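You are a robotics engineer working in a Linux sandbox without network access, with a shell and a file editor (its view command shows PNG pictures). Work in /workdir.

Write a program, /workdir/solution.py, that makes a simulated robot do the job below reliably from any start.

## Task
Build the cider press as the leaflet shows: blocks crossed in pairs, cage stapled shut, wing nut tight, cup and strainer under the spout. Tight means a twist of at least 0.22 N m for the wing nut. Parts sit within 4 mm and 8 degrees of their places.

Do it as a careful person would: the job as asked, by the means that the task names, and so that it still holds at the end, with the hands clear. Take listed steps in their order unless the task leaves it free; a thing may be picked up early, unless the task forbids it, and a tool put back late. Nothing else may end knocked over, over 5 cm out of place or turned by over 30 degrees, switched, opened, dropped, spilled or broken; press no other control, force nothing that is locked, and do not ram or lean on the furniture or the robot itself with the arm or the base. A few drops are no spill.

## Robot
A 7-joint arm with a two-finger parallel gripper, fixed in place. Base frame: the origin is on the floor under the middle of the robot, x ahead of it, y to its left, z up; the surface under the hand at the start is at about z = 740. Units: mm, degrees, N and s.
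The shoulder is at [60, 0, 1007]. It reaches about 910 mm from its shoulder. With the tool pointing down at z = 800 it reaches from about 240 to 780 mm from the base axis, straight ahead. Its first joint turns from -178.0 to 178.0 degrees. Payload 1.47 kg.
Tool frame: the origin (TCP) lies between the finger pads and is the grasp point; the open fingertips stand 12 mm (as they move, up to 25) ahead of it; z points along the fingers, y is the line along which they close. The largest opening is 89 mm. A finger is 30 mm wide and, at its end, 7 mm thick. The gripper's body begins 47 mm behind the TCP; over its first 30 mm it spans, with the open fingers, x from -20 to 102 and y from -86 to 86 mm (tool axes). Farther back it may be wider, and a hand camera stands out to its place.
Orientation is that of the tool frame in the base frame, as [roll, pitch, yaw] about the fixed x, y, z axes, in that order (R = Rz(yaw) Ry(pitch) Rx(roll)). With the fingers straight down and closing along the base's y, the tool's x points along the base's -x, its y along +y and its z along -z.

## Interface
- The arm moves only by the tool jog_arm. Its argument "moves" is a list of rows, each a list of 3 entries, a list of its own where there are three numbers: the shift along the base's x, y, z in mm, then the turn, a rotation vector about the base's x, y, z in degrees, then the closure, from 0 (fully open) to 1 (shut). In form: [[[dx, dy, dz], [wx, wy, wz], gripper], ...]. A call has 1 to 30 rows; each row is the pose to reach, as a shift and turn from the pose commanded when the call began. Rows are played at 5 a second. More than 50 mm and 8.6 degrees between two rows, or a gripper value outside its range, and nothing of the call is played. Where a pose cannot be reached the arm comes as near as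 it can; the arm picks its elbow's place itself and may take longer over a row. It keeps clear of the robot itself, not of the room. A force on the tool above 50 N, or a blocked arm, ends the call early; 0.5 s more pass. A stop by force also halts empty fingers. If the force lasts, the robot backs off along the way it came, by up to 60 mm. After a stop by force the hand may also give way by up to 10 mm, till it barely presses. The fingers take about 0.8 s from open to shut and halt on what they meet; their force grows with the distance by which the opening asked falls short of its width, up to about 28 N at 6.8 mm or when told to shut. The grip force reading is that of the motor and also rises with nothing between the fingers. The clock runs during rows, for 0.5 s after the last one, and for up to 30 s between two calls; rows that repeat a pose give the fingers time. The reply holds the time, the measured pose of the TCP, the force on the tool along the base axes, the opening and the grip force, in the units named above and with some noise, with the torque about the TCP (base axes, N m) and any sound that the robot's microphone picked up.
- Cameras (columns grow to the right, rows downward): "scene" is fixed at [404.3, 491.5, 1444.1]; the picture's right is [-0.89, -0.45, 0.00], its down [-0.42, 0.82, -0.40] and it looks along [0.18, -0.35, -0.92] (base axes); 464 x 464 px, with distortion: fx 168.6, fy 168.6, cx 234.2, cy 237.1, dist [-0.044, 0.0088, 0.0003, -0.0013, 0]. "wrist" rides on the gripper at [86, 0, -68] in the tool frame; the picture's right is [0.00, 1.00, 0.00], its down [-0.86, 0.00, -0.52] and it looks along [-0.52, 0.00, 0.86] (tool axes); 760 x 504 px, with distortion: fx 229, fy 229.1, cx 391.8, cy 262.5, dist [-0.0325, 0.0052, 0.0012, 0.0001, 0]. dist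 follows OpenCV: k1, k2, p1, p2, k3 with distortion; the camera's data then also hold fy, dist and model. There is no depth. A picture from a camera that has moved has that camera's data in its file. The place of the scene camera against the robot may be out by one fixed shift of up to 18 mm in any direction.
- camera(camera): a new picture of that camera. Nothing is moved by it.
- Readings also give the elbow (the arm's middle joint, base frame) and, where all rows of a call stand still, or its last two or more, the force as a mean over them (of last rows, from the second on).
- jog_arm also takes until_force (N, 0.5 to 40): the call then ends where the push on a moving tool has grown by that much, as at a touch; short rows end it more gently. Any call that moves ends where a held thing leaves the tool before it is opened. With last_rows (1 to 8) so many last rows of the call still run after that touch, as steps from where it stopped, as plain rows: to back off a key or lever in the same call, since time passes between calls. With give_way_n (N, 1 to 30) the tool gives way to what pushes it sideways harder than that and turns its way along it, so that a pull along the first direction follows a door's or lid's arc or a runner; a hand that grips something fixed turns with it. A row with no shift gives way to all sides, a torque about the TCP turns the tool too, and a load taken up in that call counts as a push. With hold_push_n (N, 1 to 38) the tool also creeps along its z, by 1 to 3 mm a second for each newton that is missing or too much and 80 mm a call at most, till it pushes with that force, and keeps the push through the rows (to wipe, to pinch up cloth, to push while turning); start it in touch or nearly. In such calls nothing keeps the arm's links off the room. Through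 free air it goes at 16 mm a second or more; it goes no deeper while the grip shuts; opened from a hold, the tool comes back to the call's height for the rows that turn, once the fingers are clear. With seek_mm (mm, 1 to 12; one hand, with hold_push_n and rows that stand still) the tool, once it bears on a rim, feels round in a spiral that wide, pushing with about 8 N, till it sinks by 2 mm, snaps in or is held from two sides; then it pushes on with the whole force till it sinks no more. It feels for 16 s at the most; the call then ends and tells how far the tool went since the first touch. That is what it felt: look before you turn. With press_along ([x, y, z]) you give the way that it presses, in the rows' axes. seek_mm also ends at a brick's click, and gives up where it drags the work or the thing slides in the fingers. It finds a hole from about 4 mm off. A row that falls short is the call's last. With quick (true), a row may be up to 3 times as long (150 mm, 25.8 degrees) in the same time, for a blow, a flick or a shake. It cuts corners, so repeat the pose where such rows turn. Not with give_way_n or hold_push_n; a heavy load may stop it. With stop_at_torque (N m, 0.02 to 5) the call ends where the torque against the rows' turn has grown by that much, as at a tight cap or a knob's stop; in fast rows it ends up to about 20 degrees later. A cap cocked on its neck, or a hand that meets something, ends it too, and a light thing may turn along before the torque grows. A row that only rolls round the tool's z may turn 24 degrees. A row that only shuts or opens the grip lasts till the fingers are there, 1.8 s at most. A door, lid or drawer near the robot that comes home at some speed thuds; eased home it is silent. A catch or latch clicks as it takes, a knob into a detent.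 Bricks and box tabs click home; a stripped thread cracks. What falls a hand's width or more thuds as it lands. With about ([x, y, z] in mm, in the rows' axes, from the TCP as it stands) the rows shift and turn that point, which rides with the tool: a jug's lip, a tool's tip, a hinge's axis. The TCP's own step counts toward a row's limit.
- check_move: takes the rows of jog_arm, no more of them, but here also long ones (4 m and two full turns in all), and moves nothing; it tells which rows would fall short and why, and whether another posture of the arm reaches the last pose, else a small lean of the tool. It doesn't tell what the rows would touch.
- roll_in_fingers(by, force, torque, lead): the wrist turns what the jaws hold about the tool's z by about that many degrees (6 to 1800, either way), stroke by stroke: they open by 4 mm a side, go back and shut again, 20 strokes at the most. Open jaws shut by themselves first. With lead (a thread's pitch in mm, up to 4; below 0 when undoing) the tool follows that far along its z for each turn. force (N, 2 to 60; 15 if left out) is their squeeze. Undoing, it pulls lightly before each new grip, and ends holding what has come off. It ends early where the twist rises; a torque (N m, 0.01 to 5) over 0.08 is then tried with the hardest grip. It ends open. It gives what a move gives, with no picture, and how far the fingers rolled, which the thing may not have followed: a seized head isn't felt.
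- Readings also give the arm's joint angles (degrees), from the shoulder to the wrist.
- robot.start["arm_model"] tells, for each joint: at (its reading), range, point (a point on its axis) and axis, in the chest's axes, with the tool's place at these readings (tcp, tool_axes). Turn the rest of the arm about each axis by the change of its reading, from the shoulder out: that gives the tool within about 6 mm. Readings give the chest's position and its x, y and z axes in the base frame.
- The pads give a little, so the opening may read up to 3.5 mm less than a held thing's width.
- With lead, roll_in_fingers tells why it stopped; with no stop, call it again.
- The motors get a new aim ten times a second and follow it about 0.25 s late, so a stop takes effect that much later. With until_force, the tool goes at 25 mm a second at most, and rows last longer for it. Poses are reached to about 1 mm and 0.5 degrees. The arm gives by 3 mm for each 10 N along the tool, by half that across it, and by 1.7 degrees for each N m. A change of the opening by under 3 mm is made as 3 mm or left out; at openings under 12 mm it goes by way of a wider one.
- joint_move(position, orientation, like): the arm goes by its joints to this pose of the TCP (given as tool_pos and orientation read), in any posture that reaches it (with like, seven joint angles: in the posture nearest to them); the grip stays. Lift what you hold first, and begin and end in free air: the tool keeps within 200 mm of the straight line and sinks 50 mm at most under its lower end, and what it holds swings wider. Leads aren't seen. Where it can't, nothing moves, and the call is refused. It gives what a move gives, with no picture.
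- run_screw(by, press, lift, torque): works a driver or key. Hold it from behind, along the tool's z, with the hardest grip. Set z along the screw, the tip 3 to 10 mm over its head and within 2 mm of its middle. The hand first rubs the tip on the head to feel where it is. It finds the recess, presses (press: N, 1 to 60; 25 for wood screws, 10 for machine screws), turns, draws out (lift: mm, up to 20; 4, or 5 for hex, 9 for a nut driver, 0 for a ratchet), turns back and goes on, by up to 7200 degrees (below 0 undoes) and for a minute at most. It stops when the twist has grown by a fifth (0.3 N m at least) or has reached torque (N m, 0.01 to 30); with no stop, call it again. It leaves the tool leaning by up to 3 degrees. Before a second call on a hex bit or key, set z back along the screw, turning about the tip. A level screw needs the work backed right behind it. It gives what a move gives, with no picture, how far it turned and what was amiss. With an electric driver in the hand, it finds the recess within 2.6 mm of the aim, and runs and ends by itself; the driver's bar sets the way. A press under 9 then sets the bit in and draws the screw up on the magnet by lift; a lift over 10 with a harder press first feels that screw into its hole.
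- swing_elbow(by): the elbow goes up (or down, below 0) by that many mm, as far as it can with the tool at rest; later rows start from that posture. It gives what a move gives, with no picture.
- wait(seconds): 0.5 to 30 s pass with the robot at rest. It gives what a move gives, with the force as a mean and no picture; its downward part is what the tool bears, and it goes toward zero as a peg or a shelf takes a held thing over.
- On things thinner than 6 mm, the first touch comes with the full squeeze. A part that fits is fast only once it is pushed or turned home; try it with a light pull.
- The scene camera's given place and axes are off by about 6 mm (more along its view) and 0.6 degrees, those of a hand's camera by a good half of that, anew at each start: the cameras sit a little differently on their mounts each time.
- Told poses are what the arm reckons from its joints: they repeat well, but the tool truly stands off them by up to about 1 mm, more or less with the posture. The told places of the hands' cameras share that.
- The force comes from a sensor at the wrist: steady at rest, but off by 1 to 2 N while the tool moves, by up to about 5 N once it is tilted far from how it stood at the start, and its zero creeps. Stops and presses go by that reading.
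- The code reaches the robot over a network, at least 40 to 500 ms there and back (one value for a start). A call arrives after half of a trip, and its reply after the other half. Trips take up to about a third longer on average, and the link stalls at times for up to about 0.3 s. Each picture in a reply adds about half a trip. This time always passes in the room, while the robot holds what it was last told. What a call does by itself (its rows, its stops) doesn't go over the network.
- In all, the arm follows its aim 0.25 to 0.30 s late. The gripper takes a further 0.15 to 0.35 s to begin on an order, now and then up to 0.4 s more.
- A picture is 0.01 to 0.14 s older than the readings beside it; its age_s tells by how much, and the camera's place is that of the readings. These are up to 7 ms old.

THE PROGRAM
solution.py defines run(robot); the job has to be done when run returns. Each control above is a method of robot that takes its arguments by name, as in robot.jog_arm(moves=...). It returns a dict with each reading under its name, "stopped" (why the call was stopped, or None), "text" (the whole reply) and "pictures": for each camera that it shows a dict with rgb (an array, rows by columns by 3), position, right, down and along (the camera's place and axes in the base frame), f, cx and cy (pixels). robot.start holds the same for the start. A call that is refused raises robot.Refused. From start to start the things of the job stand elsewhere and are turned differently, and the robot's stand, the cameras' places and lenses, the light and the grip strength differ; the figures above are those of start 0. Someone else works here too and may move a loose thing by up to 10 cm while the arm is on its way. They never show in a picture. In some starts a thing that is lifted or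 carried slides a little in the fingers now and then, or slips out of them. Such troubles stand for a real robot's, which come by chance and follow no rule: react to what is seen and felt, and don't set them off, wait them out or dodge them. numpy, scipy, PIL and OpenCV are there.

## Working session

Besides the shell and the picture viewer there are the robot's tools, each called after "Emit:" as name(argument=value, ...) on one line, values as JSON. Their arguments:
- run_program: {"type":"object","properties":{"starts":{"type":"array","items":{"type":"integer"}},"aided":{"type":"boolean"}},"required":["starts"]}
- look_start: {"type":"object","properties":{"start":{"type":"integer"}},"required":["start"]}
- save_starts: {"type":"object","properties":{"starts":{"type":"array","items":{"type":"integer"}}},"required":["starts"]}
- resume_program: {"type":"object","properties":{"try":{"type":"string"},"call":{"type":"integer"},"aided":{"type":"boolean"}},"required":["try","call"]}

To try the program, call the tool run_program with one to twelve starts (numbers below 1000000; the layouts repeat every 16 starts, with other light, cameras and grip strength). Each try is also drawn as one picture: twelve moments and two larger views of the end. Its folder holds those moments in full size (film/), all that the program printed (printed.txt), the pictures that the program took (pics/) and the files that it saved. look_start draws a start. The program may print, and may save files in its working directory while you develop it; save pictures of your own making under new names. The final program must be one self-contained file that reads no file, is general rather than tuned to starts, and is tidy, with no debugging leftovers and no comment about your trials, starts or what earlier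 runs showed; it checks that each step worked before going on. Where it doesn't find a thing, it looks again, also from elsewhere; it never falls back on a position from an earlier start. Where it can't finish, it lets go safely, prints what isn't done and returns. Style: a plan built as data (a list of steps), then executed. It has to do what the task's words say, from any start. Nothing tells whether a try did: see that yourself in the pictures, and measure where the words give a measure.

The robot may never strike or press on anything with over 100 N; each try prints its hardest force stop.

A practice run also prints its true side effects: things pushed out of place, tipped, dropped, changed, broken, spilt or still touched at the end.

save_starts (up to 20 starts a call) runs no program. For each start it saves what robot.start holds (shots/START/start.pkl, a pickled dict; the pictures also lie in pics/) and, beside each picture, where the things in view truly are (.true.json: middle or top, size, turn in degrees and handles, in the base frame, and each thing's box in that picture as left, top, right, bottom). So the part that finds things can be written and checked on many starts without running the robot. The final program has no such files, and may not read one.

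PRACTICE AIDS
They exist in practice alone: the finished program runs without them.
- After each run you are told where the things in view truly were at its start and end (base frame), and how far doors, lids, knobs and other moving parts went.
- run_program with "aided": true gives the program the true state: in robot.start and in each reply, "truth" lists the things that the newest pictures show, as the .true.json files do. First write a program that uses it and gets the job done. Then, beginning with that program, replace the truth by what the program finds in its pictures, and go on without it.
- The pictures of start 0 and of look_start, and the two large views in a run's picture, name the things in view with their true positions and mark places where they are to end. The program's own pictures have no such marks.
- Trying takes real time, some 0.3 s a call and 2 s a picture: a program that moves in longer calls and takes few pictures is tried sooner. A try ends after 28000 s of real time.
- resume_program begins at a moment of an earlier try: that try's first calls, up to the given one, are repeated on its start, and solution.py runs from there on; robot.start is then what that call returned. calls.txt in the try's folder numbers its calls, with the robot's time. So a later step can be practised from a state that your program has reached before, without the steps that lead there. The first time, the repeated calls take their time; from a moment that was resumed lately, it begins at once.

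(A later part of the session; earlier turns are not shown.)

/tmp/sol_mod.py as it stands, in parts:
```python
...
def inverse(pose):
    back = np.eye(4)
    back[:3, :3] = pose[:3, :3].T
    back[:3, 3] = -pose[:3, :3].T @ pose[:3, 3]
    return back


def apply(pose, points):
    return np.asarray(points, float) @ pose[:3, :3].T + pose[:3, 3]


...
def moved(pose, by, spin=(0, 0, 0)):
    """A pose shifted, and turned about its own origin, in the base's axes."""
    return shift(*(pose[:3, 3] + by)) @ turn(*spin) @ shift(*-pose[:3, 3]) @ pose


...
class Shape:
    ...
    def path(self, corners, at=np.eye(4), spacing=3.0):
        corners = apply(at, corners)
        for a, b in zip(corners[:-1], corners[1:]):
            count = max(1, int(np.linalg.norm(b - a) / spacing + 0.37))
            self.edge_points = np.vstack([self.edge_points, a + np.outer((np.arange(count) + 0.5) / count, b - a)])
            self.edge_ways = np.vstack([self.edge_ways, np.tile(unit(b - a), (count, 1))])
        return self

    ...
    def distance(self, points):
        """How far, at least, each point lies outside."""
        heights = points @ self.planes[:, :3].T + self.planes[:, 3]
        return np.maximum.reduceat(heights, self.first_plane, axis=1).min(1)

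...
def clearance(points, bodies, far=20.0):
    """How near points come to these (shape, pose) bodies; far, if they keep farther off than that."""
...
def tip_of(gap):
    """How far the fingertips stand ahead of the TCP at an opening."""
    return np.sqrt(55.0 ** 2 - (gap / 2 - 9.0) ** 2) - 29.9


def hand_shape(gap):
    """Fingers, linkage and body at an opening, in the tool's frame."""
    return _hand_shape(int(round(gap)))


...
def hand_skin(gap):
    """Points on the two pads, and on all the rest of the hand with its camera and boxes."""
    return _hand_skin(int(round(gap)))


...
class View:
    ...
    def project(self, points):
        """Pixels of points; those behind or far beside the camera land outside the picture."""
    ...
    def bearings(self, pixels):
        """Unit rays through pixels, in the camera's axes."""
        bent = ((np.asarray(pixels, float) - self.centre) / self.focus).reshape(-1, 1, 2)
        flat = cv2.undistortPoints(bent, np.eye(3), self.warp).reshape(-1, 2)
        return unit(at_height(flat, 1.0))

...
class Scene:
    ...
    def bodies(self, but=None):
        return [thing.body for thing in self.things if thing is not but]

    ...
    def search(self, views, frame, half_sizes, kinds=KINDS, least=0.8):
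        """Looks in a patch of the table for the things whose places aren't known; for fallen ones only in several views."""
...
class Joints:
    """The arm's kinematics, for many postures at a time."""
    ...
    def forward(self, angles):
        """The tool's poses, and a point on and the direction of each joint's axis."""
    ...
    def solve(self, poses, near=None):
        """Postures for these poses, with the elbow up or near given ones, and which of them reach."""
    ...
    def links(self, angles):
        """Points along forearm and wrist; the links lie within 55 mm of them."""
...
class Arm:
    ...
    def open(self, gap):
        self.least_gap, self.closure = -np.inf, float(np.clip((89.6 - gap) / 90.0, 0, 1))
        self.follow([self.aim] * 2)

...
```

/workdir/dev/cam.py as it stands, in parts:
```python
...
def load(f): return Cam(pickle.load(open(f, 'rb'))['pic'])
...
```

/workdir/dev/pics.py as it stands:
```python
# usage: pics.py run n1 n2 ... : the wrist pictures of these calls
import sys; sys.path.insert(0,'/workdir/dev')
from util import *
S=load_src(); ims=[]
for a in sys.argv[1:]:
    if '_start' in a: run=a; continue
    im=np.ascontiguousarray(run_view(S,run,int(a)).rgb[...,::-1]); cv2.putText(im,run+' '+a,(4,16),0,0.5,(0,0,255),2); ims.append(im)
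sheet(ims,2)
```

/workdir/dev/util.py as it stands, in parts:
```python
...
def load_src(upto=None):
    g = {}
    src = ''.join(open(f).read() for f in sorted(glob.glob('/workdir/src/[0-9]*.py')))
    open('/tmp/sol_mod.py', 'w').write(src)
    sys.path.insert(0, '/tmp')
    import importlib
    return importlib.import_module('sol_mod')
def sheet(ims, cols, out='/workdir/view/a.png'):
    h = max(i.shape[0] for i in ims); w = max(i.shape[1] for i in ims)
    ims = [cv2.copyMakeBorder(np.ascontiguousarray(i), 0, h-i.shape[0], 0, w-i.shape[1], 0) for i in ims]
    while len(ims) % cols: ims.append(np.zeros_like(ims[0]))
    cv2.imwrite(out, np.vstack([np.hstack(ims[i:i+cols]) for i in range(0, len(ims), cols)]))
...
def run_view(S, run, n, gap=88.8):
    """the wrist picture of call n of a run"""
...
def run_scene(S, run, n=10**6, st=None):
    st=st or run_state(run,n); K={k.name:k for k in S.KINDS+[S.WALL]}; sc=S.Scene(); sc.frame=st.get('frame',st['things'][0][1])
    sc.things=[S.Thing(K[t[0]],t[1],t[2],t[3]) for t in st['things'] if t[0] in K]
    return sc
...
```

View /workdir/runs/019_start32/film.png

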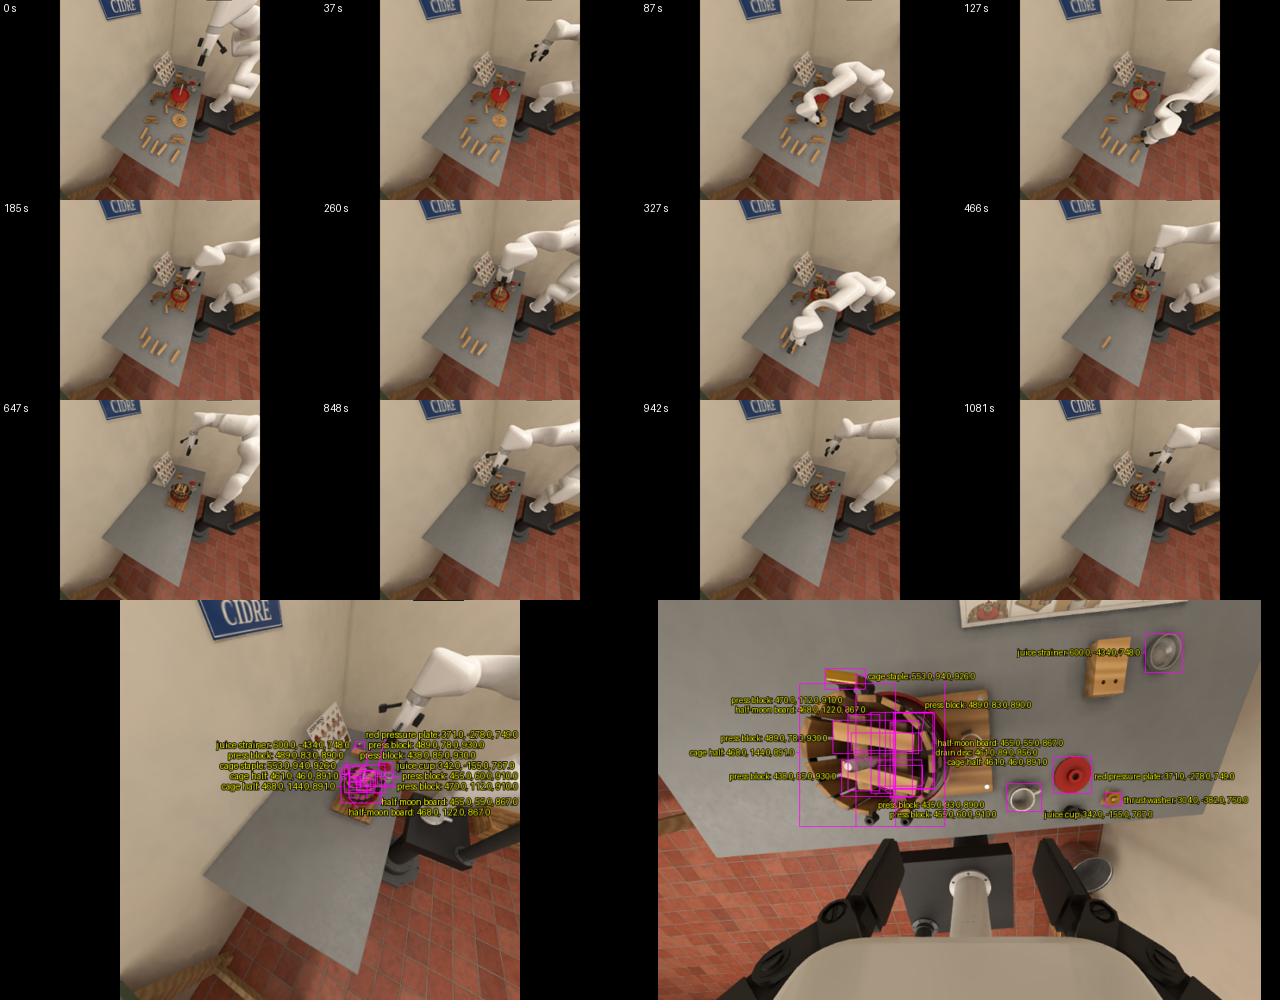

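```bash
cd /workdir && cat dev/t_plan.py | head -60; cat > dev/t_32.py <<'E'
import sys; sys.path.insert(0,'/workdir/dev')
from util import *
S=load_src(); np.set_printoptions(precision=0,suppress=True,linewidth=190)
st=pickle.load(open('/workdir/shots/0/start.pkl','rb')); J=S.Joints(st); sc=run_scene(S,'019_start32',400)
q=np.array([[43.6,27.1,-15.3,122.4,21.6,-11.7,29.5]]); T,P,A=J.forward(q); print(T[0][:3,3],T[0][:3,2]*100); print(P[0])
L=J.links(q)[0]
for p in L: print(p,S.clearance(p[None],sc.bodies(),200))
for q3 in (0,):
    q2=q.copy(); q2[0,2]=q3; q2[0,0]-=8; q2[0,5]=10; q2,ok=J.solve(T,q2); print(q2,ok)
    for p in J.links(q2)[0]: print(p,S.clearance(p[None],sc.bodies(),200))
print(J.solve(T))
E
python3 dev/t_32.py
```

```text
import sys; sys.path.insert(0,'/workdir/dev')
from util import *
S=load_src(); np.set_printoptions(precision=0,suppress=True,linewidth=160)
def lean(p): return np.degrees(np.arcsin(p[2,0]))*-1
def layout(s):
    run=[r for r in ('016_start%d'%s,'016_start%d'%(s+16),'014_start%d'%s,'015_start%d'%s) if os.path.exists('/workdir/runs/'+r)][0]
    st=pickle.load(open(sorted(glob.glob(f'/workdir/runs/{run}/state[0-9]*.pkl'))[1],'rb'))
    start=pickle.load(open('/workdir/shots/%d/start.pkl'%s,'rb')); sc=run_scene(S,run,st=st)
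    return sc,S.Planner(S.Joints(start),sc,start['pictures']['scene']['position'])
if __name__=='__main__':
  for s in map(int,sys.argv[1:]):
    sc,pl=layout(s); out=[]; T=time.time(); press=sc.of(S.PRESS)[0].pose
    def go(th,places,name):
        for _ in range(3):
            tr=pl.transfer(th,places)
            if not tr: out.append(name+':NONE'); return False
            r=pl.route(tr.take.way[0],tr.take.posture,tr.put,th,tr.grip)
            load=S.apply(S.inverse(tr.grip.pose),th.kind.shape.corners); hs=[S.apply(p,load)[:,2].min()-740 for p in r]
            out.append('%s%s:%.0f%s'%(name,'' if tr.place in places else '*',tr.cost,'[%d %d/%d]'%(len(r),np.median(hs),max(hs)) if r else '[HIGH]'))
            th.pose=tr.place.pose(tr.put.angle); th.way_out=tr.place.way_out()
            if tr.place in places: return True
    for st in S.PLAN:
        if st.action!="install": continue
        loose=sorted([t for t in sc.of(st.kind) if not t.built],key=lambda t:abs(np.hypot(t.middle[0]-60,t.middle[1])-480))
        if not loose: out.append(st.name+' missing'); continue
        th=loose[0]; nm=st.name.replace('half-moon board ','m').replace('cage half ','c').replace('block','b').replace('staple','s').replace(' ','')[:3]
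        if st.kind is S.STAPLE and sc.of(S.REST):
            r=sc.of(S.REST)[0]
            go(th,[S.Place([r],lambda x=x:r.pose@S.shift(x,0,S.REST_TOP)@S.turn(z=90),180,((0,0,23),),drop=14,lying=S.LYING,most_lean=58) for x in(24,-24)],'r')
        pc=S.Place([sc.of(S.PRESS)[0]],lambda:press@st.pose,st.period,st.approach,lying=S.LYING if st.kind is S.STAPLE else np.eye(4),most_lean=15 if st.kind is S.NUT else 90)
        if not go(th,[pc],nm): th.pose=pc.pose(0)
        th.built=True
    print(s,'%.0fs'%(time.time()-T),' '.join(out),flush=True)
[644. 263. 868.] [ 66.  19. -72.]
[[  60.    0. 1007.]
 [  60.    0. 1007.]
 [ 157.   92. 1268.]
 [ 199.  113. 1245.]
 [ 426.  209.  994.]
 [ 426.  209.  994.]
 [ 545.  234.  976.]]
[ 199.  113. 1245.] 200
[ 262.  144. 1204.] 200
[ 326.  175. 1164.] 176.79884772634009
[ 351.  183. 1122.] 139.42096060901153
[ 376.  192. 1079.] 125.23601746639726
[ 401.  200. 1037.] 97.80518868498848
[426. 209. 994.] 56.779429548209805
[ 512.  225. 1012.] 74.96790417743398
[ 472.  213. 1056.] 116.57044350333724
[[ 37.  31.  -1. 103. 108. -13. -58.]] [ True]
[ 218.  116. 1231.] 200
[ 281.  161. 1210.] 200
[ 345.  207. 1189.] 200
[ 375.  227. 1154.] 166.77692479809875
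[ 404.  248. 1119.] 161.31586609709316
[ 434.  269. 1085.] 145.72648238290049
[ 463.  289. 1050.] 112.54589776446085
[ 512.  225. 1012.] 74.90279878579031
[ 472.  213. 1056.] 116.53029562674938
(array([[ 37.,  31.,  -1., 104., 106., -13., -55.]]), array([ True]))
```

```bash
cd /workdir && awk '/STEP block 2/{p=1} p' runs/019_start33/log.txt | grep -v -E "swing_elbow|skim T|route" | cut -c1-200 | head -32; awk '/STEP block 6/{p=1} p' runs/019_start33/log.txt | grep -v -E "swing_elbow|skim T|route" | cut -c1-200 | head -36; ls runs/019_start33 | grep -E "^k"
```

```text
[123] STEP block 2 t=263 real=593
[125]  take block [277.  412.4 740.1] 1 lean 12 -> 12 skew 0 w 22 cost 1.4 
[129]    jog_arm {'until_force': 10} [308.6 411.2 815.5] F [0.3 0.  0.5] gap 44.0 
[130]    locate block [-1.9 -0.3 -0.4] [-0.1  0.1 -0.4] sup 0.90
[131]    jog_arm {'until_force': 8} [308.3 412.1 769. ] F [0.3 0.  0.6] gap 44.0 
[133]   gap 21.9 of 22
[134]    jog_arm  [301.9 108.1 858.1] F [ 0.1 -0.4  0.4] gap 0.0 stopped in row 15: the held thing left the tool; the commanded pose is now the measured one
[134] SETBACK in skim : it slipped out of the fingers
[134]  LOSE block [302.1 109.1 858.8] t=287
[142]   found block [299.8  77.6 750.8] stance 2 up [ 0. 10.  0.] 
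[142]  take block [297.   87.2 750.8] 17 lean 35 -> 35 skew 0 w 20 cost 3.0 RELAY
[146]    jog_arm {'until_force': 10} [318.8  82.3 826.5] F [0.6 1.2 0. ] gap 41.7 
[147]    locate block [2.3 0.3 0.5] [ 0.1 -0.2 -0.8] sup 0.61
[148]    jog_arm {'until_force': 8} [317.6  81.2 821.3] F [0.6 1.5 0.7] gap 41.7 stopped in row 5: the force on the tool changed by as much as was asked; the commanded pose now lies on the row's line,
[149] SETBACK in grasp : the fingers met something
[152]   found block [300.2  78.3 751.4] stance 2 up [ 0. 10. -0.] 
[152] SETBACK in install : there is no safe grip on the block
[154]  take block [295.4 508.7 740.2] -2 lean 12 -> 12 skew 0 w 22 cost 1.4 
[158]    jog_arm {'until_force': 10} [327.6 506.8 814.1] F [0.4 0.  0.7] gap 44.9 
[159]    locate block [-1.9 -0.5 -0.4] [-0.1  0.2 -0.2] sup 0.97
[160]    jog_arm {'until_force': 8} [326.3 506.1 770.3] F [ 0.3 -0.2  0.7] gap 44.9 
[162]   gap 21.9 of 22
[166]    held block [-0.2  0.3 -0.2] [-0.   0.2 -0.2] 
[168]    jog_arm {'until_force': 10} [381.9 -28.4 938. ] F [0.2 0.  0.4] gap 21.9 
[169]    held block [-0.2  0.3 -0.2] [0.1 0.1 0.1] 
[171]    jog_arm {'until_force': 8} [381.7 -27.8 909.9] F [-0.3 -0.1  1. ] gap 21.9 
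[171]   lowered, short by [ 0.2 -0.6 -0.5] [ 0.1 -0.1  0.3] offset [0.5 1.4 0.8]
[174]    locate block [ 0.2 -0.1  0.4] [-0.   0.  -0.1] sup 0.94
[175]   placed off [-0.2  0.7  0.3] [ 0.  -0.  -0.5]
[175] STEP block 3 t=367 real=755
[177]  take block [482.7 366.8 739.8] -26 lean 12 -> 12 skew 0 w 22 cost 1.3 
[181]    jog_arm {'until_force': 10} [511.4 351.5 814.8] F [ 0.2 -0.1  0.7] gap 44.0 
[241] STEP block 6 t=488 real=955
[243]   found block [300.6  78.2 751.4] stance 2 up [ 0. 10. -0.] 
[243]  take block [297.9  87.8 751.4] 16 lean 35 -> 35 skew 0 w 20 cost 3.2 RELAY
[247]    jog_arm {'until_force': 10} [319.3  82.7 827.6] F [0.1 1.1 0.8] gap 42.0 
[248]    locate block [2.4 0.1 0.6] [ 0.1 -0.2 -0. ] sup 0.76
[249]    jog_arm {'until_force': 8} [317.4  81.9 821.1] F [-0.1  1.   0.7] gap 42.0 stopped in row 5: the force on the tool changed by as much as was asked; the commanded pose now lies on the row's li
[250] SETBACK in grasp : the fingers met something
[253]   found block [300.5  78.3 752. ] stance 2 up [ 0.1 10.  -0. ] 
[253] SETBACK in install : there is no safe grip on the block
[255]   found block [300.6  78.2 752. ] stance 2 up [ 0.1 10.  -0. ] 
[255]  take block [297.7  87.8 752. ] 17 lean 35 -> 35 skew 0 w 20 cost 3.5 RELAY
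[259]    jog_arm {'until_force': 10} [318.9  83.  827.8] F [0.2 0.8 0.9] gap 42.0 
[260]    locate block [3.  0.8 0.6] [-0.  -0.2 -0.8] sup 0.72
[261]    jog_arm {'until_force': 8} [317.9  81.9 821.2] F [-0.2  1.1  0.5] gap 42.0 stopped in row 6: the force on the tool changed by as much as was asked; the commanded pose now lies on the row's li
[262] SETBACK in grasp : the fingers met something
[265]   found block [300.7  78.3 752.7] stance 2 up [ 0.1 10.  -0. ] 
[265] SETBACK in install : there is no safe grip on the block
[267]   found block [300.4  78.4 752.7] stance 2 up [ 0.1 10.  -0. ] 
[267]  take block [297.6  88.  752.7] 16 lean 34 -> 35 skew 0 w 20 cost 3.2 RELAY
[271]    jog_arm {'until_force': 10} [319.   82.8 828.5] F [-0.1  0.9  0.8] gap 42.0 
[272]    locate block [4.3 0.6 0.4] [ 0.  -0.2 -0.4] sup 0.71
[273]    jog_arm {'until_force': 8} [317.   81.6 820.2] F [-0.2  1.2  1.9] gap 42.0 stopped in row 6: the force on the tool changed by as much as was asked; the commanded pose now lies on the row's li
[274] SETBACK in grasp : the fingers met something
[277]   found block [300.9  78.6 753.1] stance 2 up [ 0.1 10.  -0. ] 
[277] SETBACK in install : there is no safe grip on the block
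[279]   found block [300.8  77.9 753.1] stance 2 up [ 0.1 10.  -0. ] 
[279]  take block [298.   87.6 753.1] 16 lean 34 -> 35 skew 0 w 20 cost 3.3 RELAY
[283]    jog_arm {'until_force': 10} [319.5  82.4 829. ] F [-0.4  1.1  0.9] gap 42.0 
[284]    locate block [4.7 1.1 0.4] [ 0.1 -0.2 -0.2] sup 0.69
[285]    jog_arm {'until_force': 8} [318.4  82.2 821. ] F [-0.2  0.8  1.2] gap 42.0 stopped in row 5: the force on the tool changed by as much as was asked; the commanded pose now lies on the row's li
[286] SETBACK in grasp : the fingers met something
[289]   found block [301.9  78.3 753.5] stance 2 up [ 0.2 10.  -0. ] 
[289] SETBACK in install : there is no safe grip on the block
[291]   found block [301.6  78.3 753.5] stance 2 up [ 0.2 10.  -0. ] 
[291]  take block [298.9  87.9 753.5] 15 lean 34 -> 35 skew 0 w 20 cost 3.5 RELAY
[295]    jog_arm {'until_force': 10} [319.4  82.4 829.3] F [0.3 0.6 0.8] gap 42.0 
k142_fall.pkl
k272_loc.pkl
k284_loc.pkl
k301_upd.pkl
k308_loc.pkl
k313_upd.pkl
k320_loc.pkl
```

```bash
cd /workdir && python3 dev/pics.py 019_start33 147 152 248 141; python3 - <<'E'
import sys; sys.path.insert(0,'/workdir/dev')
from util import *
S=load_src(); np.set_printoptions(precision=0,suppress=True,linewidth=190)
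st=pickle.load(open('/workdir/shots/0/start.pkl','rb')); J=S.Joints(st); sc=run_scene(S,'019_start33',247)
v=run_view(S,'019_start33',248); T=v.tool; print(T*[100,100,100,1]); print(J.solve([T]))
pads,rest=S.hand_skin(42)
for t in sc.things:
    for dz in (0,6):
        P=S.apply(S.moved(T,dz*T[:3,2]),rest); c=S.clearance(P,[t.body],40)
        if c<40: d=t.kind.shape.distance(S.apply(S.inverse(t.pose),P)); print(t.kind.name,c,rest[d.argmin()],P[d.argmin()])
E
```

```text
[[ 79.  28. -55. 320.]
 [ 23. -96. -16.  84.]
 [-57.  -0. -82. 828.]
 [  0.   0.   0.   1.]]
(array([[ 17.,   5.,  -0., 137.,   1.,  73.,   1.]]), array([ True]))
press 10.563538554235521 [ 13.  54. -44.] [369.  41. 857.]
press 10.673936802019256 [ 13.  54. -34.] [360.  39. 844.]Traceback (most recent call last):
  File "/workdir/dev/pics.py", line 7, in <module>
    im=np.ascontiguousarray(run_view(S,run,int(a)).rgb[...,::-1]); cv2.putText(im,run+' '+a,(4,16),0,0.5,(0,0,255),2); ims.append(im)
                            ~~~~~~~~^^^^^^^^^^^^^^
  File "/workdir/dev/util.py", line 50, in run_view
    f=pics[calls.index(n-sum(r<n for r in refused))]
           ~~~~~~~~~~~^^^^^^^^^^^^^^^^^^^^^^^^^^^^^
ValueError: 141 is not in list
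```

View /workdir/view/a.png

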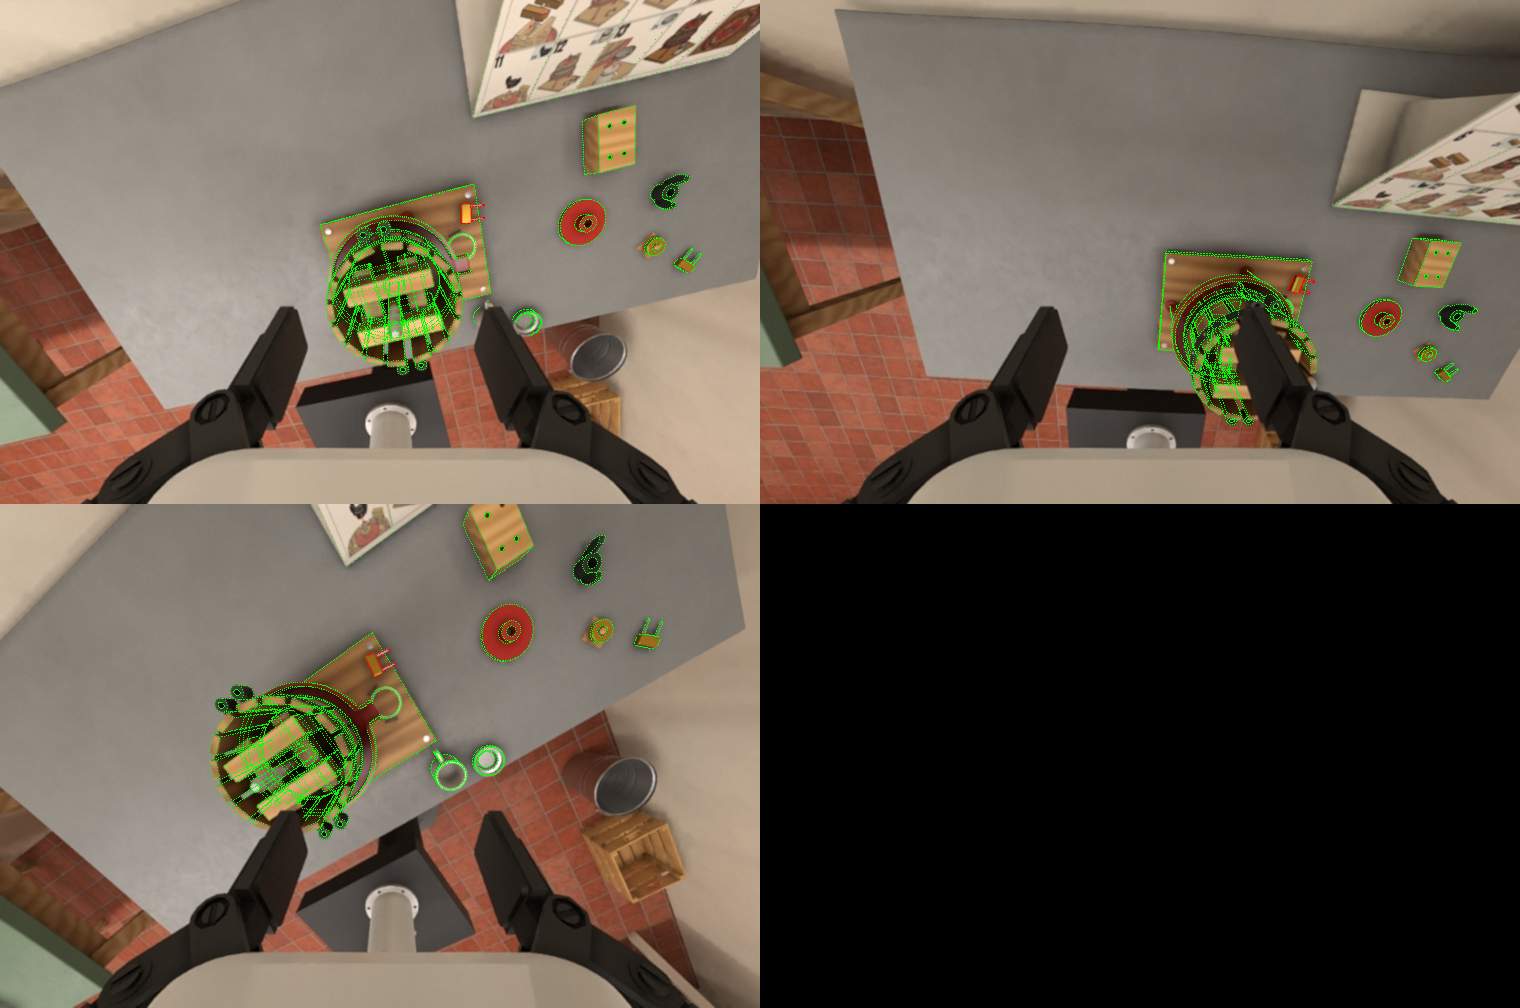

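```bash
cd /workdir && cat > /tmp/a.py <<'E'
import sys; sys.path.insert(0,'/workdir/dev')
from util import *
S=load_src(); ims=[]
for n,gap in ((248,42),(243,88.8)):
    v=run_view(S,'019_start33',n,gap); sc=run_scene(S,'019_start33',247)
    im=cv2.resize(np.clip((v.rgb[...,::-1]/255.)**0.55*255,0,255).astype(np.uint8),None,fx=2,fy=2,interpolation=cv2.INTER_CUBIC)
    for h in S.hand_shape(gap).hulls[:8]:
        u=(v.project(S.apply(v.tool,h))+0.5)*2-0.5
        cv2.polylines(im,[cv2.convexHull(u.astype(np.int32))],True,(0,255,0),1)
    ims.append(im[380:])
sheet(ims,1)
E
python3 /tmp/a.py
```

```text
(no output)
```

View /workdir/view/a.png

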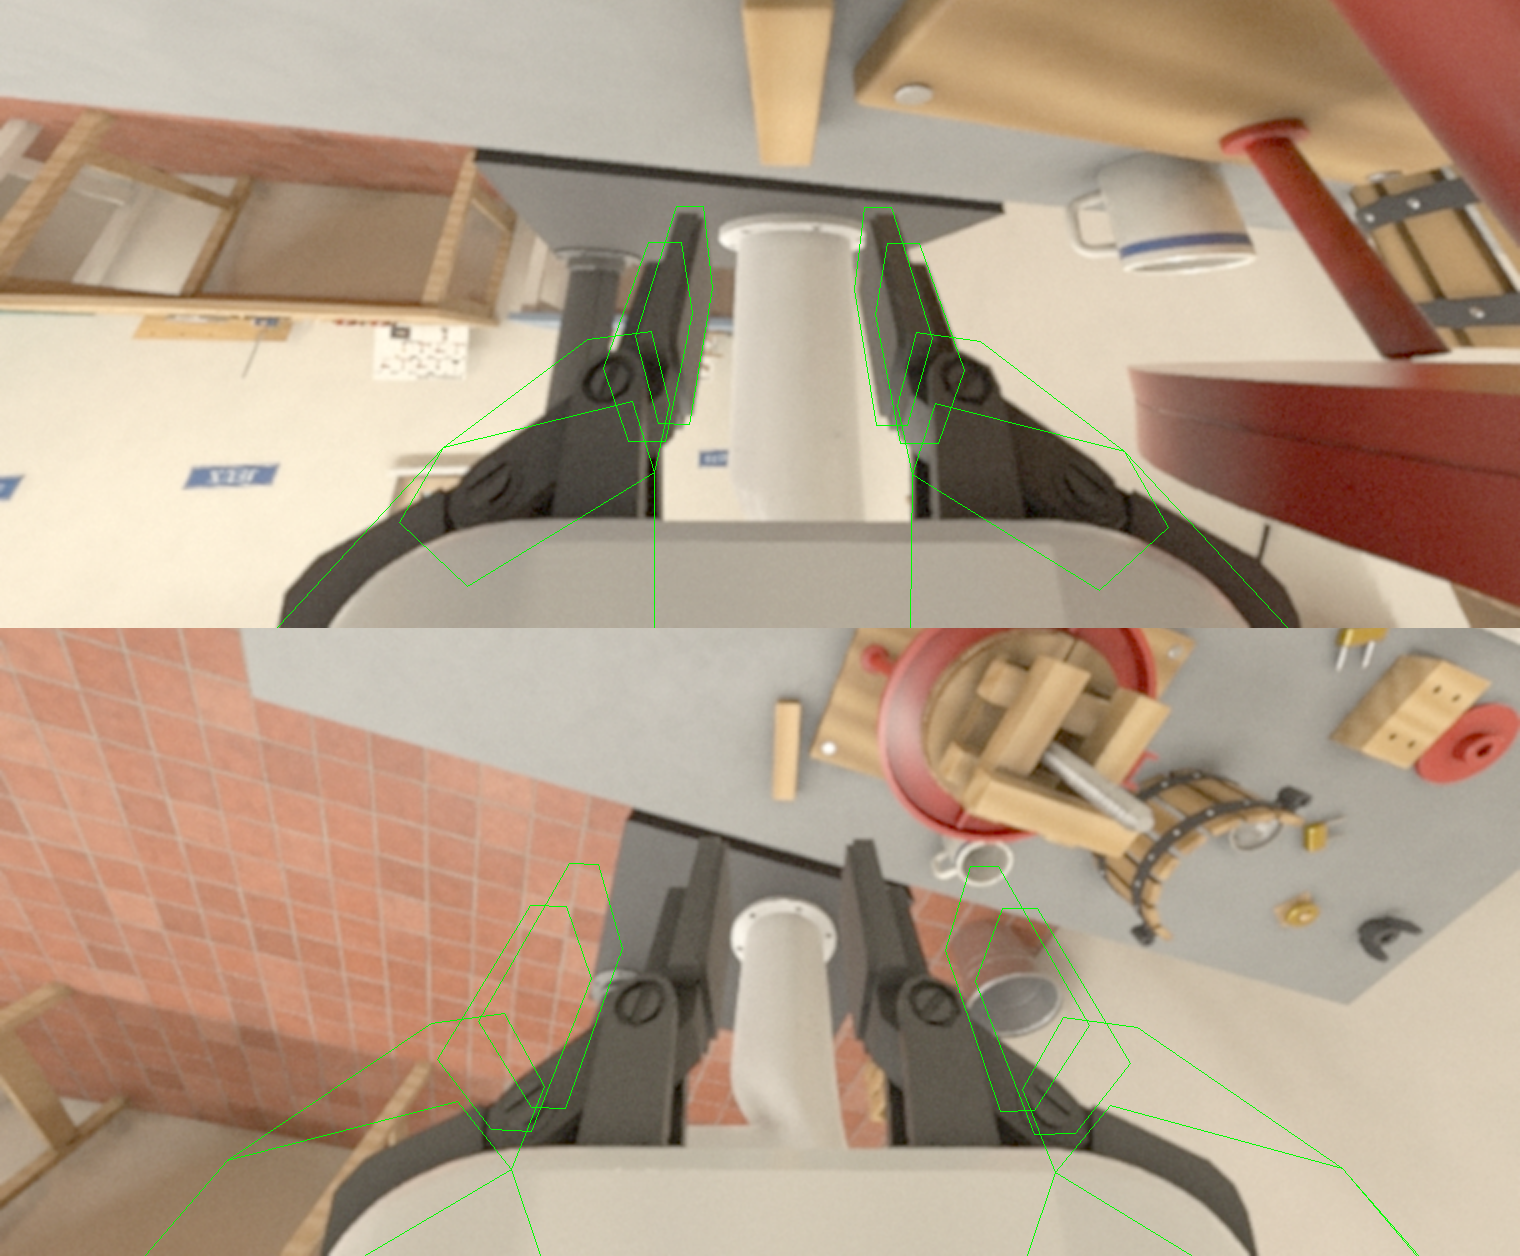

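```bash
cd /workdir && cat > /tmp/a.py <<'E'
import sys; sys.path.insert(0,'/workdir/dev')
from util import *
S=load_src(); np.set_printoptions(precision=1,suppress=True)
v=run_view(S,'019_start33',248,42)
def yz(px,x):
    r=v.mount[:3,:3]@v.bearings([(np.array(px)+0.5)/2-0.5])[0]; o=v.mount[:3,3]; return (o+r*(x-o[0])/r[0])[1:]
for x in (13,7,4):
    print(x,[yz((a,b+380),x) for a,b in ((608,378),(490,483),(440,492),(375,522),(320,555),(285,595),(279,626))])
print(S.tip_of(42))
E
python3 /tmp/a.py
```

```text
13 [array([-31.5, -22.1]), array([-43.8, -39. ]), array([-50.7, -40.4]), array([-57.6, -44.2]), array([-62.3, -48. ]), array([-63.3, -52. ]), array([-61.4, -54.7])]
7 [array([-33.9, -18.4]), array([-47.2, -36.6]), array([-54.5, -38.1]), array([-62. , -42.2]), array([-67.1, -46.3]), array([-68.2, -50.6]), array([-66.2, -53.6])]
4 [array([-35.1, -16.5]), array([-48.9, -35.4]), array([-56.5, -36.9]), array([-64.2, -41.3]), array([-69.5, -45.5]), array([-70.6, -49.9]), array([-68.5, -53. ])]
23.77494760127857
```

```bash
cd /workdir && awk '/STEP staple 2/{p=1} p' runs/019_start37/log.txt | grep -v -E "swing_elbow|skim T|route" | cut -c1-200 | head -50;  awk '/STEP block 2/{p=1} p' runs/019_start37/log.txt | grep -v -E "swing_elbow|skim T|route" | cut -c1-200 | head -12; awk '/STEP half-moon board 2/{p=1} p' runs/019_start34/log.txt | grep -v -E "swing_elbow|skim T|route" | cut -c1-200 | head -14
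```

```text
[362] STEP staple 2 t=758 real=1353
[366]  take staple [ 483.3 -673.4  739.9] -25 lean -36 -> -36 skew 20 w 35 cost 6.5 RELAY
[370]    jog_arm {'until_force': 10} [ 482.2 -668.5  815.4] F [-0.7  0.4 -0.6] gap 74.0 
[371]    locate staple [-0.1 -1.4  0.1] [-0.   0.   0.3] sup 0.91
[372]    jog_arm {'until_force': 8} [ 483.1 -670.6  769.9] F [-0.6  0.3 -0.5] gap 74.0 
[375] SETBACK in grasp : the grip on the staple failed
[380]  take staple [ 484.2 -673.7  739.9] -25 lean -20 -> -20 skew 0 w 42.6 cost 9.1 RELAY
[384]    jog_arm {'until_force': 10} [ 486.  -661.4  813.6] F [-0.5  0.5 -0.2] gap 63.7 
[385]    locate staple [ 0.6  0.5 -0.2] [ 0.  -0.   0.4] sup 0.92
[386]    jog_arm {'until_force': 8} [ 488.2 -661.5  769.4] F [-0.4  0.2 -0.1] gap 63.7 
[389] SETBACK in grasp : the grip on the staple failed
[392]    update ('staple', array([ 484.8, -673.2]), array([ 490.1, -661.3]), np.True_, True)
[394]  take staple [ 490.2 -661.   740. ] -24 lean 20 -> 20 skew 0 w 42.6 cost 8.4 RELAY
[398]    jog_arm {'until_force': 10} [ 493.  -648.9  813.9] F [-0.4  0.4 -0.1] gap 64.5 
[399]    locate staple [ 0.9 -0.8 -0. ] [ 0.   0.1 -0.2] sup 0.71
[400]    jog_arm {'until_force': 8} [ 493.2 -649.7  769.5] F [-0.4  0.6 -0.4] gap 64.5 
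[403] SETBACK in grasp : the grip on the staple failed
[406]    update ('staple', array([ 491.1, -661.8]), array([ 495.1, -650.7]), np.True_, True)
[408] SETBACK in install : there is no safe grip on the staple
[412]  make room for staple
[412]  take washer [ 453.1 -580.3  748.2] -91 lean 12 -> 12 skew 0 w 35.2 cost 5.2 RELAY
[416]    jog_arm {'until_force': 10} [ 450.  -582.8  821.3] F [-0.6  0.1 -0.2] gap 56.4 
[417]    locate washer [-0.2 -0.4 -0.7] [-0.  0.  0.] sup 0.80
[418]    jog_arm {'until_force': 8} [ 449.1 -583.8  775.6] F [-0.1  0.1 -0.3] gap 56.4 
[420]   gap 33.5 of 35.2
[424]    held washer [-0.5 -0.8 -0.3] [0.1 1.  0. ] 
[425]    jog_arm {'until_force': 10} [429.5  65.3 813.1] F [ 0.  0. -1.] gap 33.5 
[426]    held washer [-0.5 -0.7 -0.2] [ 0.2  0.8 -0. ] 
[428]    jog_arm {'until_force': 8} [430.5  65.2 769.2] F [-0.4 -0.3  3. ] gap 33.5 
[428]   lowered, short by [-0.7  0.3 -1. ] [-0.2 -0.5  0. ] offset [ 1.1 -0.2  0.1]
[431]    locate washer [-0.9  1.  -0.1] [-0.  0. -0.] sup 0.95
[432]   placed off [-0.4  0.7 -0.1] [-0.  0. -0.]
[432] SETBACK in install : there is no safe grip on the staple
[436]  make room for staple
[436]  take wing nut [ 452.9 -729.8  739.5] 14 lean -36 -> -36 skew 0 w 59 cost 3.4 RELAY
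[440]    jog_arm {'until_force': 10} [ 450.7 -727.   828.6] F [-1.   0.6 -0.6] gap 80.5 
[441]    locate wing nut [ 0.1 -1.5 -0. ] [ 0.1  0.1 -0.5] sup 0.73
[442]    jog_arm {'until_force': 8} [ 451.1 -727.7  783.5] F [-0.9  0.5 -0.7] gap 80.5 
[444]   gap 59.7 of 59
[451]    held wing nut [ 0.1 -0.4  0.2] [-0.  -0.6 -0.5] 
[452]    jog_arm {'until_force': 10} [506.1 258.3 829.5] F [ 0.   0.2 -1.3] gap 59.7 
[453]    held wing nut [ 0.  -0.4  0.2] [-0.  -0.5 -0.5] 
[455]    jog_arm {'until_force': 8} [506.2 257.2 784. ] F [ 0.1  0.2 -0.9] gap 59.7 
[455]   lowered, short by [-0.5  0.2  0.1] [-0.3 -0.2  0.5] offset [1.6 0.1 0.4]
[458]    locate wing nut [-0.5 -0.3 -0. ] [-0.   0.1  0.3] sup 0.82
[459]   placed off [-0.1 -0.4 -0. ] [-0.   0.1 -0.2]
[459] SETBACK in install : there is no safe grip on the staple
[463]  make room for staple
[463] SETBACK in install : there is no safe grip on the staple
[467]  make room for staple
[123] STEP block 2 t=268 real=606
[125]  take block [535.   94.6 740.1] -8 lean -12 -> -12 skew 0 w 22 cost 1.3 
[129]    jog_arm {'until_force': 10} [501.1  99.1 815.5] F [-0.2  0.2  0.2] gap 44.0 
[130]    locate block [ 0.8 -1.8 -0.9] [ 0.  -0.1 -0.2] sup 0.98
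[131]    jog_arm {'until_force': 8} [502.4  98.  768.9] F [-0.2  0.3  0.2] gap 44.0 
[134] SETBACK in grasp : the grip on the block failed
[137]    update ('block', array([535.8,  92.9]), array([472. ,  39.5]), np.True_, True)
[137]  take block [472.   39.5 740. ] 176 lean 12 -> 12 skew 0 w 22 cost 1.3 
[141]    jog_arm {'until_force': 10} [503.4  37.1 815.3] F [0.1 0.  0. ] gap 44.0 
[142]    locate block [-1.2 -0.4 -0.6] [-0.   0.  -0.6] sup 0.96
[143]    jog_arm {'until_force': 8} [502.4  36.6 769.4] F [0.2 0.  0. ] gap 44.0 
[145]   gap 21.9 of 22
[73] STEP half-moon board 2 t=162 real=427
[75]  take half-moon board [702.2 561.4 740. ] -151 lean -36 -> -36 skew -42 w 19.2 cost 7.5 RELAY
[79]    jog_arm {'until_force': 10} [672.4 538.9 827. ] F [-0.3  0.2  0.4] gap 78.8 
[80]    locate half-moon board [ 0.7  0.  -0.5] [ 0.1 -0.2  0. ] sup 0.86
[81]    jog_arm {'until_force': 8} [672.2 539.1 781.6] F [-0.1  0.   0.5] gap 78.8 
[84] SETBACK in grasp : the grip on the half-moon board failed
[87]    update ('half-moon board', array([702.9, 561.5]), array([717.9, 553.4]), np.True_, True)
[87]  take half-moon board [717.9 553.4 739.9] -168 lean -48 -> -48 skew -25 w 19.2 cost 7.2 RELAY
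[91]    jog_arm {'until_force': 10} [683.7 537.8 826.2] F [-0.2  0.   0.3] gap 63.7 
[92]    locate half-moon board [ 0.4  0.  -0.1] [-0.  -0.1 -0.2] sup 0.93
[93]    jog_arm {'until_force': 8} [684.1 537.2 780.8] F [-0.4  0.2  0.4] gap 63.7 
[95]   gap 19.9 of 19.2
[102]    held half-moon board [-1.  -0.1 -0.9] [ 0.8 -0.9 -0.1] 
[103]    jog_arm {'until_force': 10} [456.7 339.5 826.4] F [ 0.2  0.3 -0.5] gap 19.9 
```

```bash
cd /workdir && cat > dev/grips.py <<'E'
# outcomes of the grips of some runs, by kind of grip
import sys,glob,re,collections
st=collections.defaultdict(lambda:[0,0,[]])
for f in sorted(sum((glob.glob(f'/workdir/runs/{r}_*/log.txt') for r in sys.argv[1:]),[])):
    cur=None
    for l in open(f):
        m=re.search(r'take (.*?) \[.*lean (-?\d+) -> (-?\d+) skew (-?\d+) w ([\d.]+)',l)
        if m: cur=(m[1],float(m[5]),abs(int(m[4])),abs(int(m[2])) if m[1]=='staple' and m[5]!='35' or m[4]!='0' else '')
        elif cur and re.search(r'  gap [\d.]+ of',l): st[cur][0]+=1; cur=None
        elif cur and 'SETBACK' in l:
            if 'failed' in l or 'met' in l or 'held up' in l: st[cur][1]+=1; st[cur][2].append(f.split('/')[-2][:3]+'.'+f.split('start')[1][:-8]+l[:l.index(']')+1])
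            cur=None
for k in sorted(st,key=str): print(k,st[k][:2],*st[k][2][:6])
E
python3 dev/grips.py 016 018 019
```

```text
('block', 20.0, 0, '') [0, 10] 018.30[247] 019.33[149] 019.33[250] 019.33[262] 019.33[274] 019.33[286]
('block', 21.7, 0, '') [74, 2] 016.12[255] 016.18[225]
('block', 21.7, 25, 48) [2, 0]
('block', 21.7, 42, 36) [2, 0]
('block', 22.0, 0, '') [101, 1] 019.37[134]
('block', 22.0, 25, 48) [2, 0]
('block', 22.0, 42, 36) [2, 0]
('cage half', 11.4, 0, '') [57, 0]
('cup', 54.0, 0, '') [26, 0]
('drain disc', 27.6, 0, '') [28, 0]
('half-moon board', 19.2, 0, '') [60, 1] 016.17[94]
('half-moon board', 19.2, 25, 36) [1, 0]
('half-moon board', 19.2, 25, 48) [1, 0]
('half-moon board', 19.2, 42, 36) [0, 2] 016.18[83] 019.34[84]
('half-moon board', 19.2, 42, 48) [2, 0]
('pressure plate', 31.4, 0, '') [21, 0]
('staple', 35.0, 0, '') [134, 1] 016.25[444]
('staple', 35.0, 20, 36) [0, 2] 016.21[528] 019.37[375]
('staple', 42.6, 0, 20) [0, 2] 019.37[389] 019.37[403]
('staple', 42.6, 0, 6) [2, 0]
('strainer', 58.0, 0, '') [20, 0]
('washer', 35.2, 0, '') [23, 0]
('wing nut', 29.6, 0, '') [18, 0]
('wing nut', 59.0, 0, '') [5, 0]
```

```bash
cd /workdir && python3 dev/t_end.py 019; for s in 27 36 41 37; do echo == $s; awk '/STEP cage half 1/{p=1} /STEP staple 1/{p=0} p' runs/019_start$s/log.txt | grep -E "take|held|lowered|locate|placed" | cut -c1-130; done
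```

```text
019_start27 [459. -10.] [0.7 2.5] -0.0 [-0.7  0.8] 0.1 [ -0.6 -89.2   0.6] [ 1.5 93.4  0.6]
019_start29 [411.   39.7] [ 1.3 -0.2] 0.5 [-0.3 -1. ] 0.2 [ 0.4 90.9  0.5] [  0.5 -92.3   0.5]
019_start31 [509.2 -11.3] [-0.3  0.6] 0.0 [0.2 0.1] -0.1 [ -0.5 -90.3   0.7] [-0.1 91.8  0.6]
019_start32 [459.2  89.2] [-0.7 -0.5] -0.3 [-0.6 -0.2] -0.1 [-0.4 89.9  0.6]
019_start33 [410.  -60.6]
019_start34 [459.2  91. ] [1.4 0. ] 0.3 [ 0.4 -0.8] 0.1 [  0.9 -91.1   0.8] [ 1.1 91.8  0.8]
019_start35 [409.1  38.8] [-0.7 -1.2] 0.2 [ 0.1 -0.5] 0.2 [-0.5 89.1  0.7] [ -1.4 -90.9   0.9]
019_start36 [459.1 -10. ] [0.4 0.7] 0.1 [ 0.5 -1.2] 0.4 [-0.7 90.6  0.7] [  0.5 -90.9   0.2]
019_start37 [ 460.3 -209.1] [-1.   1.9] -0.3 [0.4 0.5] 0.5 [-1.5 91.1  0. ]
019_start39 [409.1  40.9] [0.8 0.3] 0.2 [1.2 0.1] 0.4 [ 0.7 89.2  0.7] [  1.8 -92.    1.1]
019_start40 [459.8 -59.1] [-0.2 -0.7] -0.2 [-1.2 -0.5] 0.5 [-1.6 92.   0.8] [ -1.5 -90.6   1. ]
019_start41 [509.9 -13.2] [-0.7  2.3] 0.4 [0.3 0.2] 0.6 [  0.8 -89.3   1.6] [-1.  92.6  1.2]
== 27
[243]  take cage half [566.  148.8 739.7] 88 lean 0 -> 0 skew 0 w 11.4 cost 3.3 
[248]    locate cage half [-0.4  0.3  0.1] [-0.1  0.  -0.1] sup 0.72
[253]    held cage half [-0.5 -0.9  0.3] [-0.  -0.6 -0.4] 
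[255]    held cage half [-0.5 -0.9  0.3] [ 0.  -0.6 -0.4] 
[257]   lowered, short by [-0.4 -0.6 -0.7] [ 0.1 -0.1  0.2] offset [-0.6  0.4  0. ]
[260]    locate cage half [0.5 0.1 0.5] [ 0.1 -0.3 -0. ] sup 0.71
[260]    locate cage half [ 0.6  0.2 -0. ] [ 0.2 -0.3  0. ] sup 0.72
[261]   placed off [0.9 0.7 0.4] [ 0.1 -0.2 -0.2]
[263]  take cage half [647.4  94.2 740.1] -66 lean 0 -> 0 skew 0 w 11.4 cost 3.1 
[268]    locate cage half [-0.4 -0.1 -0.3] [-0.1 -0.2  0.1] sup 0.65
[274]    held cage half [ 0.2  0.7 -0. ] [-0.  -0.6 -0.1] 
[276]    held cage half [ 0.2  0.7 -0.1] [-0.1 -0.6 -0.1] 
[278]   lowered, short by [-0.4 -0.6 -0.7] [-0.1 -0.3 -0.1] offset [-0.7  0.5  0.3]
[281]    locate cage half [-0.  -0.5  0.2] [-0.2 -0.2  0.1] sup 0.65
[281]    locate cage half [ 0.2 -0.7 -0.5] [-0.4 -0.4  0.1] sup 0.65
[282]   placed off [0.4 0.1 0.4] [-0.2 -0.2  0.2]
== 36
[235]  take cage half [ 562.5 -159.1  739.1] -43 lean 0 -> 0 skew 0 w 11.4 cost 3.2 
[240]    locate cage half [ 0.5 -0.1  0.7] [0. 0. 0.] sup 0.70
[248]    held cage half [-0.  -0.8  0.3] [ 0.   0.1 -0. ] 
[250]    held cage half [-0.1 -0.8  0.3] [ 0.   0.2 -0. ] 
[252]   lowered, short by [-0.5  0.2 -1. ] [0.1 0.  0.2] offset [-1.3 -0.4  0.6]
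[255]    locate cage half [ 1.2 -0.2  0.4] [-0.  -0.2  0.3] sup 0.71
[255]    locate cage half [ 1.2 -0.1 -0.6] [ 0.1 -0.3  0.3] sup 0.71
[256]   placed off [1.5 0.1 0.6] [ 0.  -0.2  0.1]
[258]  take cage half [695.5 -10.5 739.3] 87 lean 12 -> 12 skew 0 w 11.4 cost 9.0 
[263]    locate cage half [0.2 0.4 0.6] [0.1 0.1 0. ] sup 0.70
[273]    held cage half [ 0.1 -0.6  0.1] [-0.7  0.   1. ] 
[275]    held cage half [ 0.1 -0.6  0.1] [-0.7  0.   1. ] 
[277]   lowered, short by [-0.1 -0.7 -1.1] [ 0.1  0.  -0.3] offset [-0.8 -0.7  0.4]
[280]    locate cage half [-0.5 -1.   0.5] [-0.1  0.1 -0.1] sup 0.67
[280]    locate cage half [-0.5 -1.1 -0.5] [-0.1  0.1 -0. ] sup 0.67
[281]   placed off [-0.4 -0.5  0.3] [-0.1  0.   0.2]
== 41
[253]  take cage half [ 592.9 -260.5  740.1] -90 lean 12 -> 12 skew 0 w 11.4 cost 3.6 
[258]    locate cage half [-0.1  0.9 -0.8] [-0.2 -0.1 -0. ] sup 0.73
[267]    held cage half [ 0.5 -0.2 -0.1] [-0.3  0.1  1.3] 
[269]    held cage half [ 0.5 -0.2 -0. ] [-0.3  0.1  1.3] 
[271]   lowered, short by [-0.4  0.  -0.7] [-0.  -0.2 -0. ] offset [-0.3 -1.4  0.6]
[274]    locate cage half [ 0.5 -0.4  0.2] [-0.  -0.1  0.1] sup 0.67
[274]    locate cage half [ 0.6 -0.4 -0.5] [-0.1 -0.2  0.1] sup 0.68
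[275]   placed off [0.8 1.  0.8] [-0.   0.   0.1]
[277]  take cage half [796.5  37.5 739.2] -168 lean 0 -> 0 skew 0 w 11.4 cost 2.7 
[282]    locate cage half [-1.   0.2  0.5] [-0.1 -0.2  0. ] sup 0.78
[288]    held cage half [0.2 1.3 0.3] [ 0.  -0.2  0.2] 
[291]    held cage half [0.1 1.3 0.3] [-0.  -0.2  0.2] 
[293]   lowered, short by [-0.  -0.7 -0.9] [ 0.1  0.  -0.3] offset [-0.1 -1.1  0.3]
[296]    locate cage half [ 0.3 -0.7  0.4] [-0.1 -0.2  0.1] sup 0.72
[297]   placed off [ 0.2 -0.3  0.2] [-0.1 -0.2  0.5]
== 37
[255]  take cage half [ 667.7 -105.3  739.2] 101 lean 12 -> 12 skew 0 w 11.4 cost 2.8 
[260]    locate cage half [-0.1  0.3  0.5] [ 0.  -0.   0.2] sup 0.75
[265]    held cage half [ 0.  -1.2  0.3] [-0.8 -0.1  1. ] 
[267]    held cage half [ 0.  -1.2  0.3] [-0.8 -0.1  1. ] 
[269]   lowered, short by [-0.   0.3 -0.5] [-0.2 -0.  -0.2] offset [1.1 0.1 0.3]
[272]    locate cage half [-0.   0.   0.4] [ 0.1 -0.1 -0. ] sup 0.71
[272]    locate cage half [ 0.  -0.1  0.2] [-0.2 -0.1 -0. ] sup 0.72
[273]   placed off [0.8 1.  0.6] [ 0.1 -0.   0.1]
[275]  take cage half [ 647.  -271.2  739. ] 155 lean 24 -> 24 skew 0 w 11.4 cost 3.4 RELAY
[280]    locate cage half [-1.  -0.3  0.7] [0.2 0.1 0.1] sup 0.79
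[286]    held cage half [-0.8 -1.3 -0.2] [-1.1  0.2  0.4] 
[288]    held cage half [-0.8 -1.3 -0.2] [-1.1  0.2  0.4] 
[290]   lowered, short by [ 0.4  0.3 -0.6] [-0.1 -0.   0.3] offset [1.4 0.  0.6]
[293]    locate cage half [-0.8  0.2  0.6] [-0.   0.2 -0.1] sup 0.71
[294]   placed off [-1.2  0.3  0.6] [-0.   0.2 -0.4]
[294]  take cage half [534.1  69.2 740.6] 30 lean 12 -> 12 skew 0 w 11.4 cost 3.0 
[299]    locate cage half [-1.1 -1.9 -1. ] [ 0.2  0.1 -0.1] sup 0.76
[307]    held cage half [-0.8  0.  -0.5] [ 0.4 -0.8 -1. ] 
[309]    held cage half [-0.8  0.1 -0.3] [ 0.5 -0.8 -1.1] 
[311]   lowered, short by [-0.2  0.3 -1.3] [-0.2 -0.3 -0.3] offset [ 1.4 -0.3  0.7]
[314]    locate cage half [-0.5  0.3  0.4] [ 0.  -0.1  0. ] sup 0.67
[314]    locate cage half [-0.1  0.2 -0.9] [-0.1 -0.5 -0. ] sup 0.68
[315]   placed off [-1.  -0.2  0.3] [ 0.  -0.1  0.5]
```

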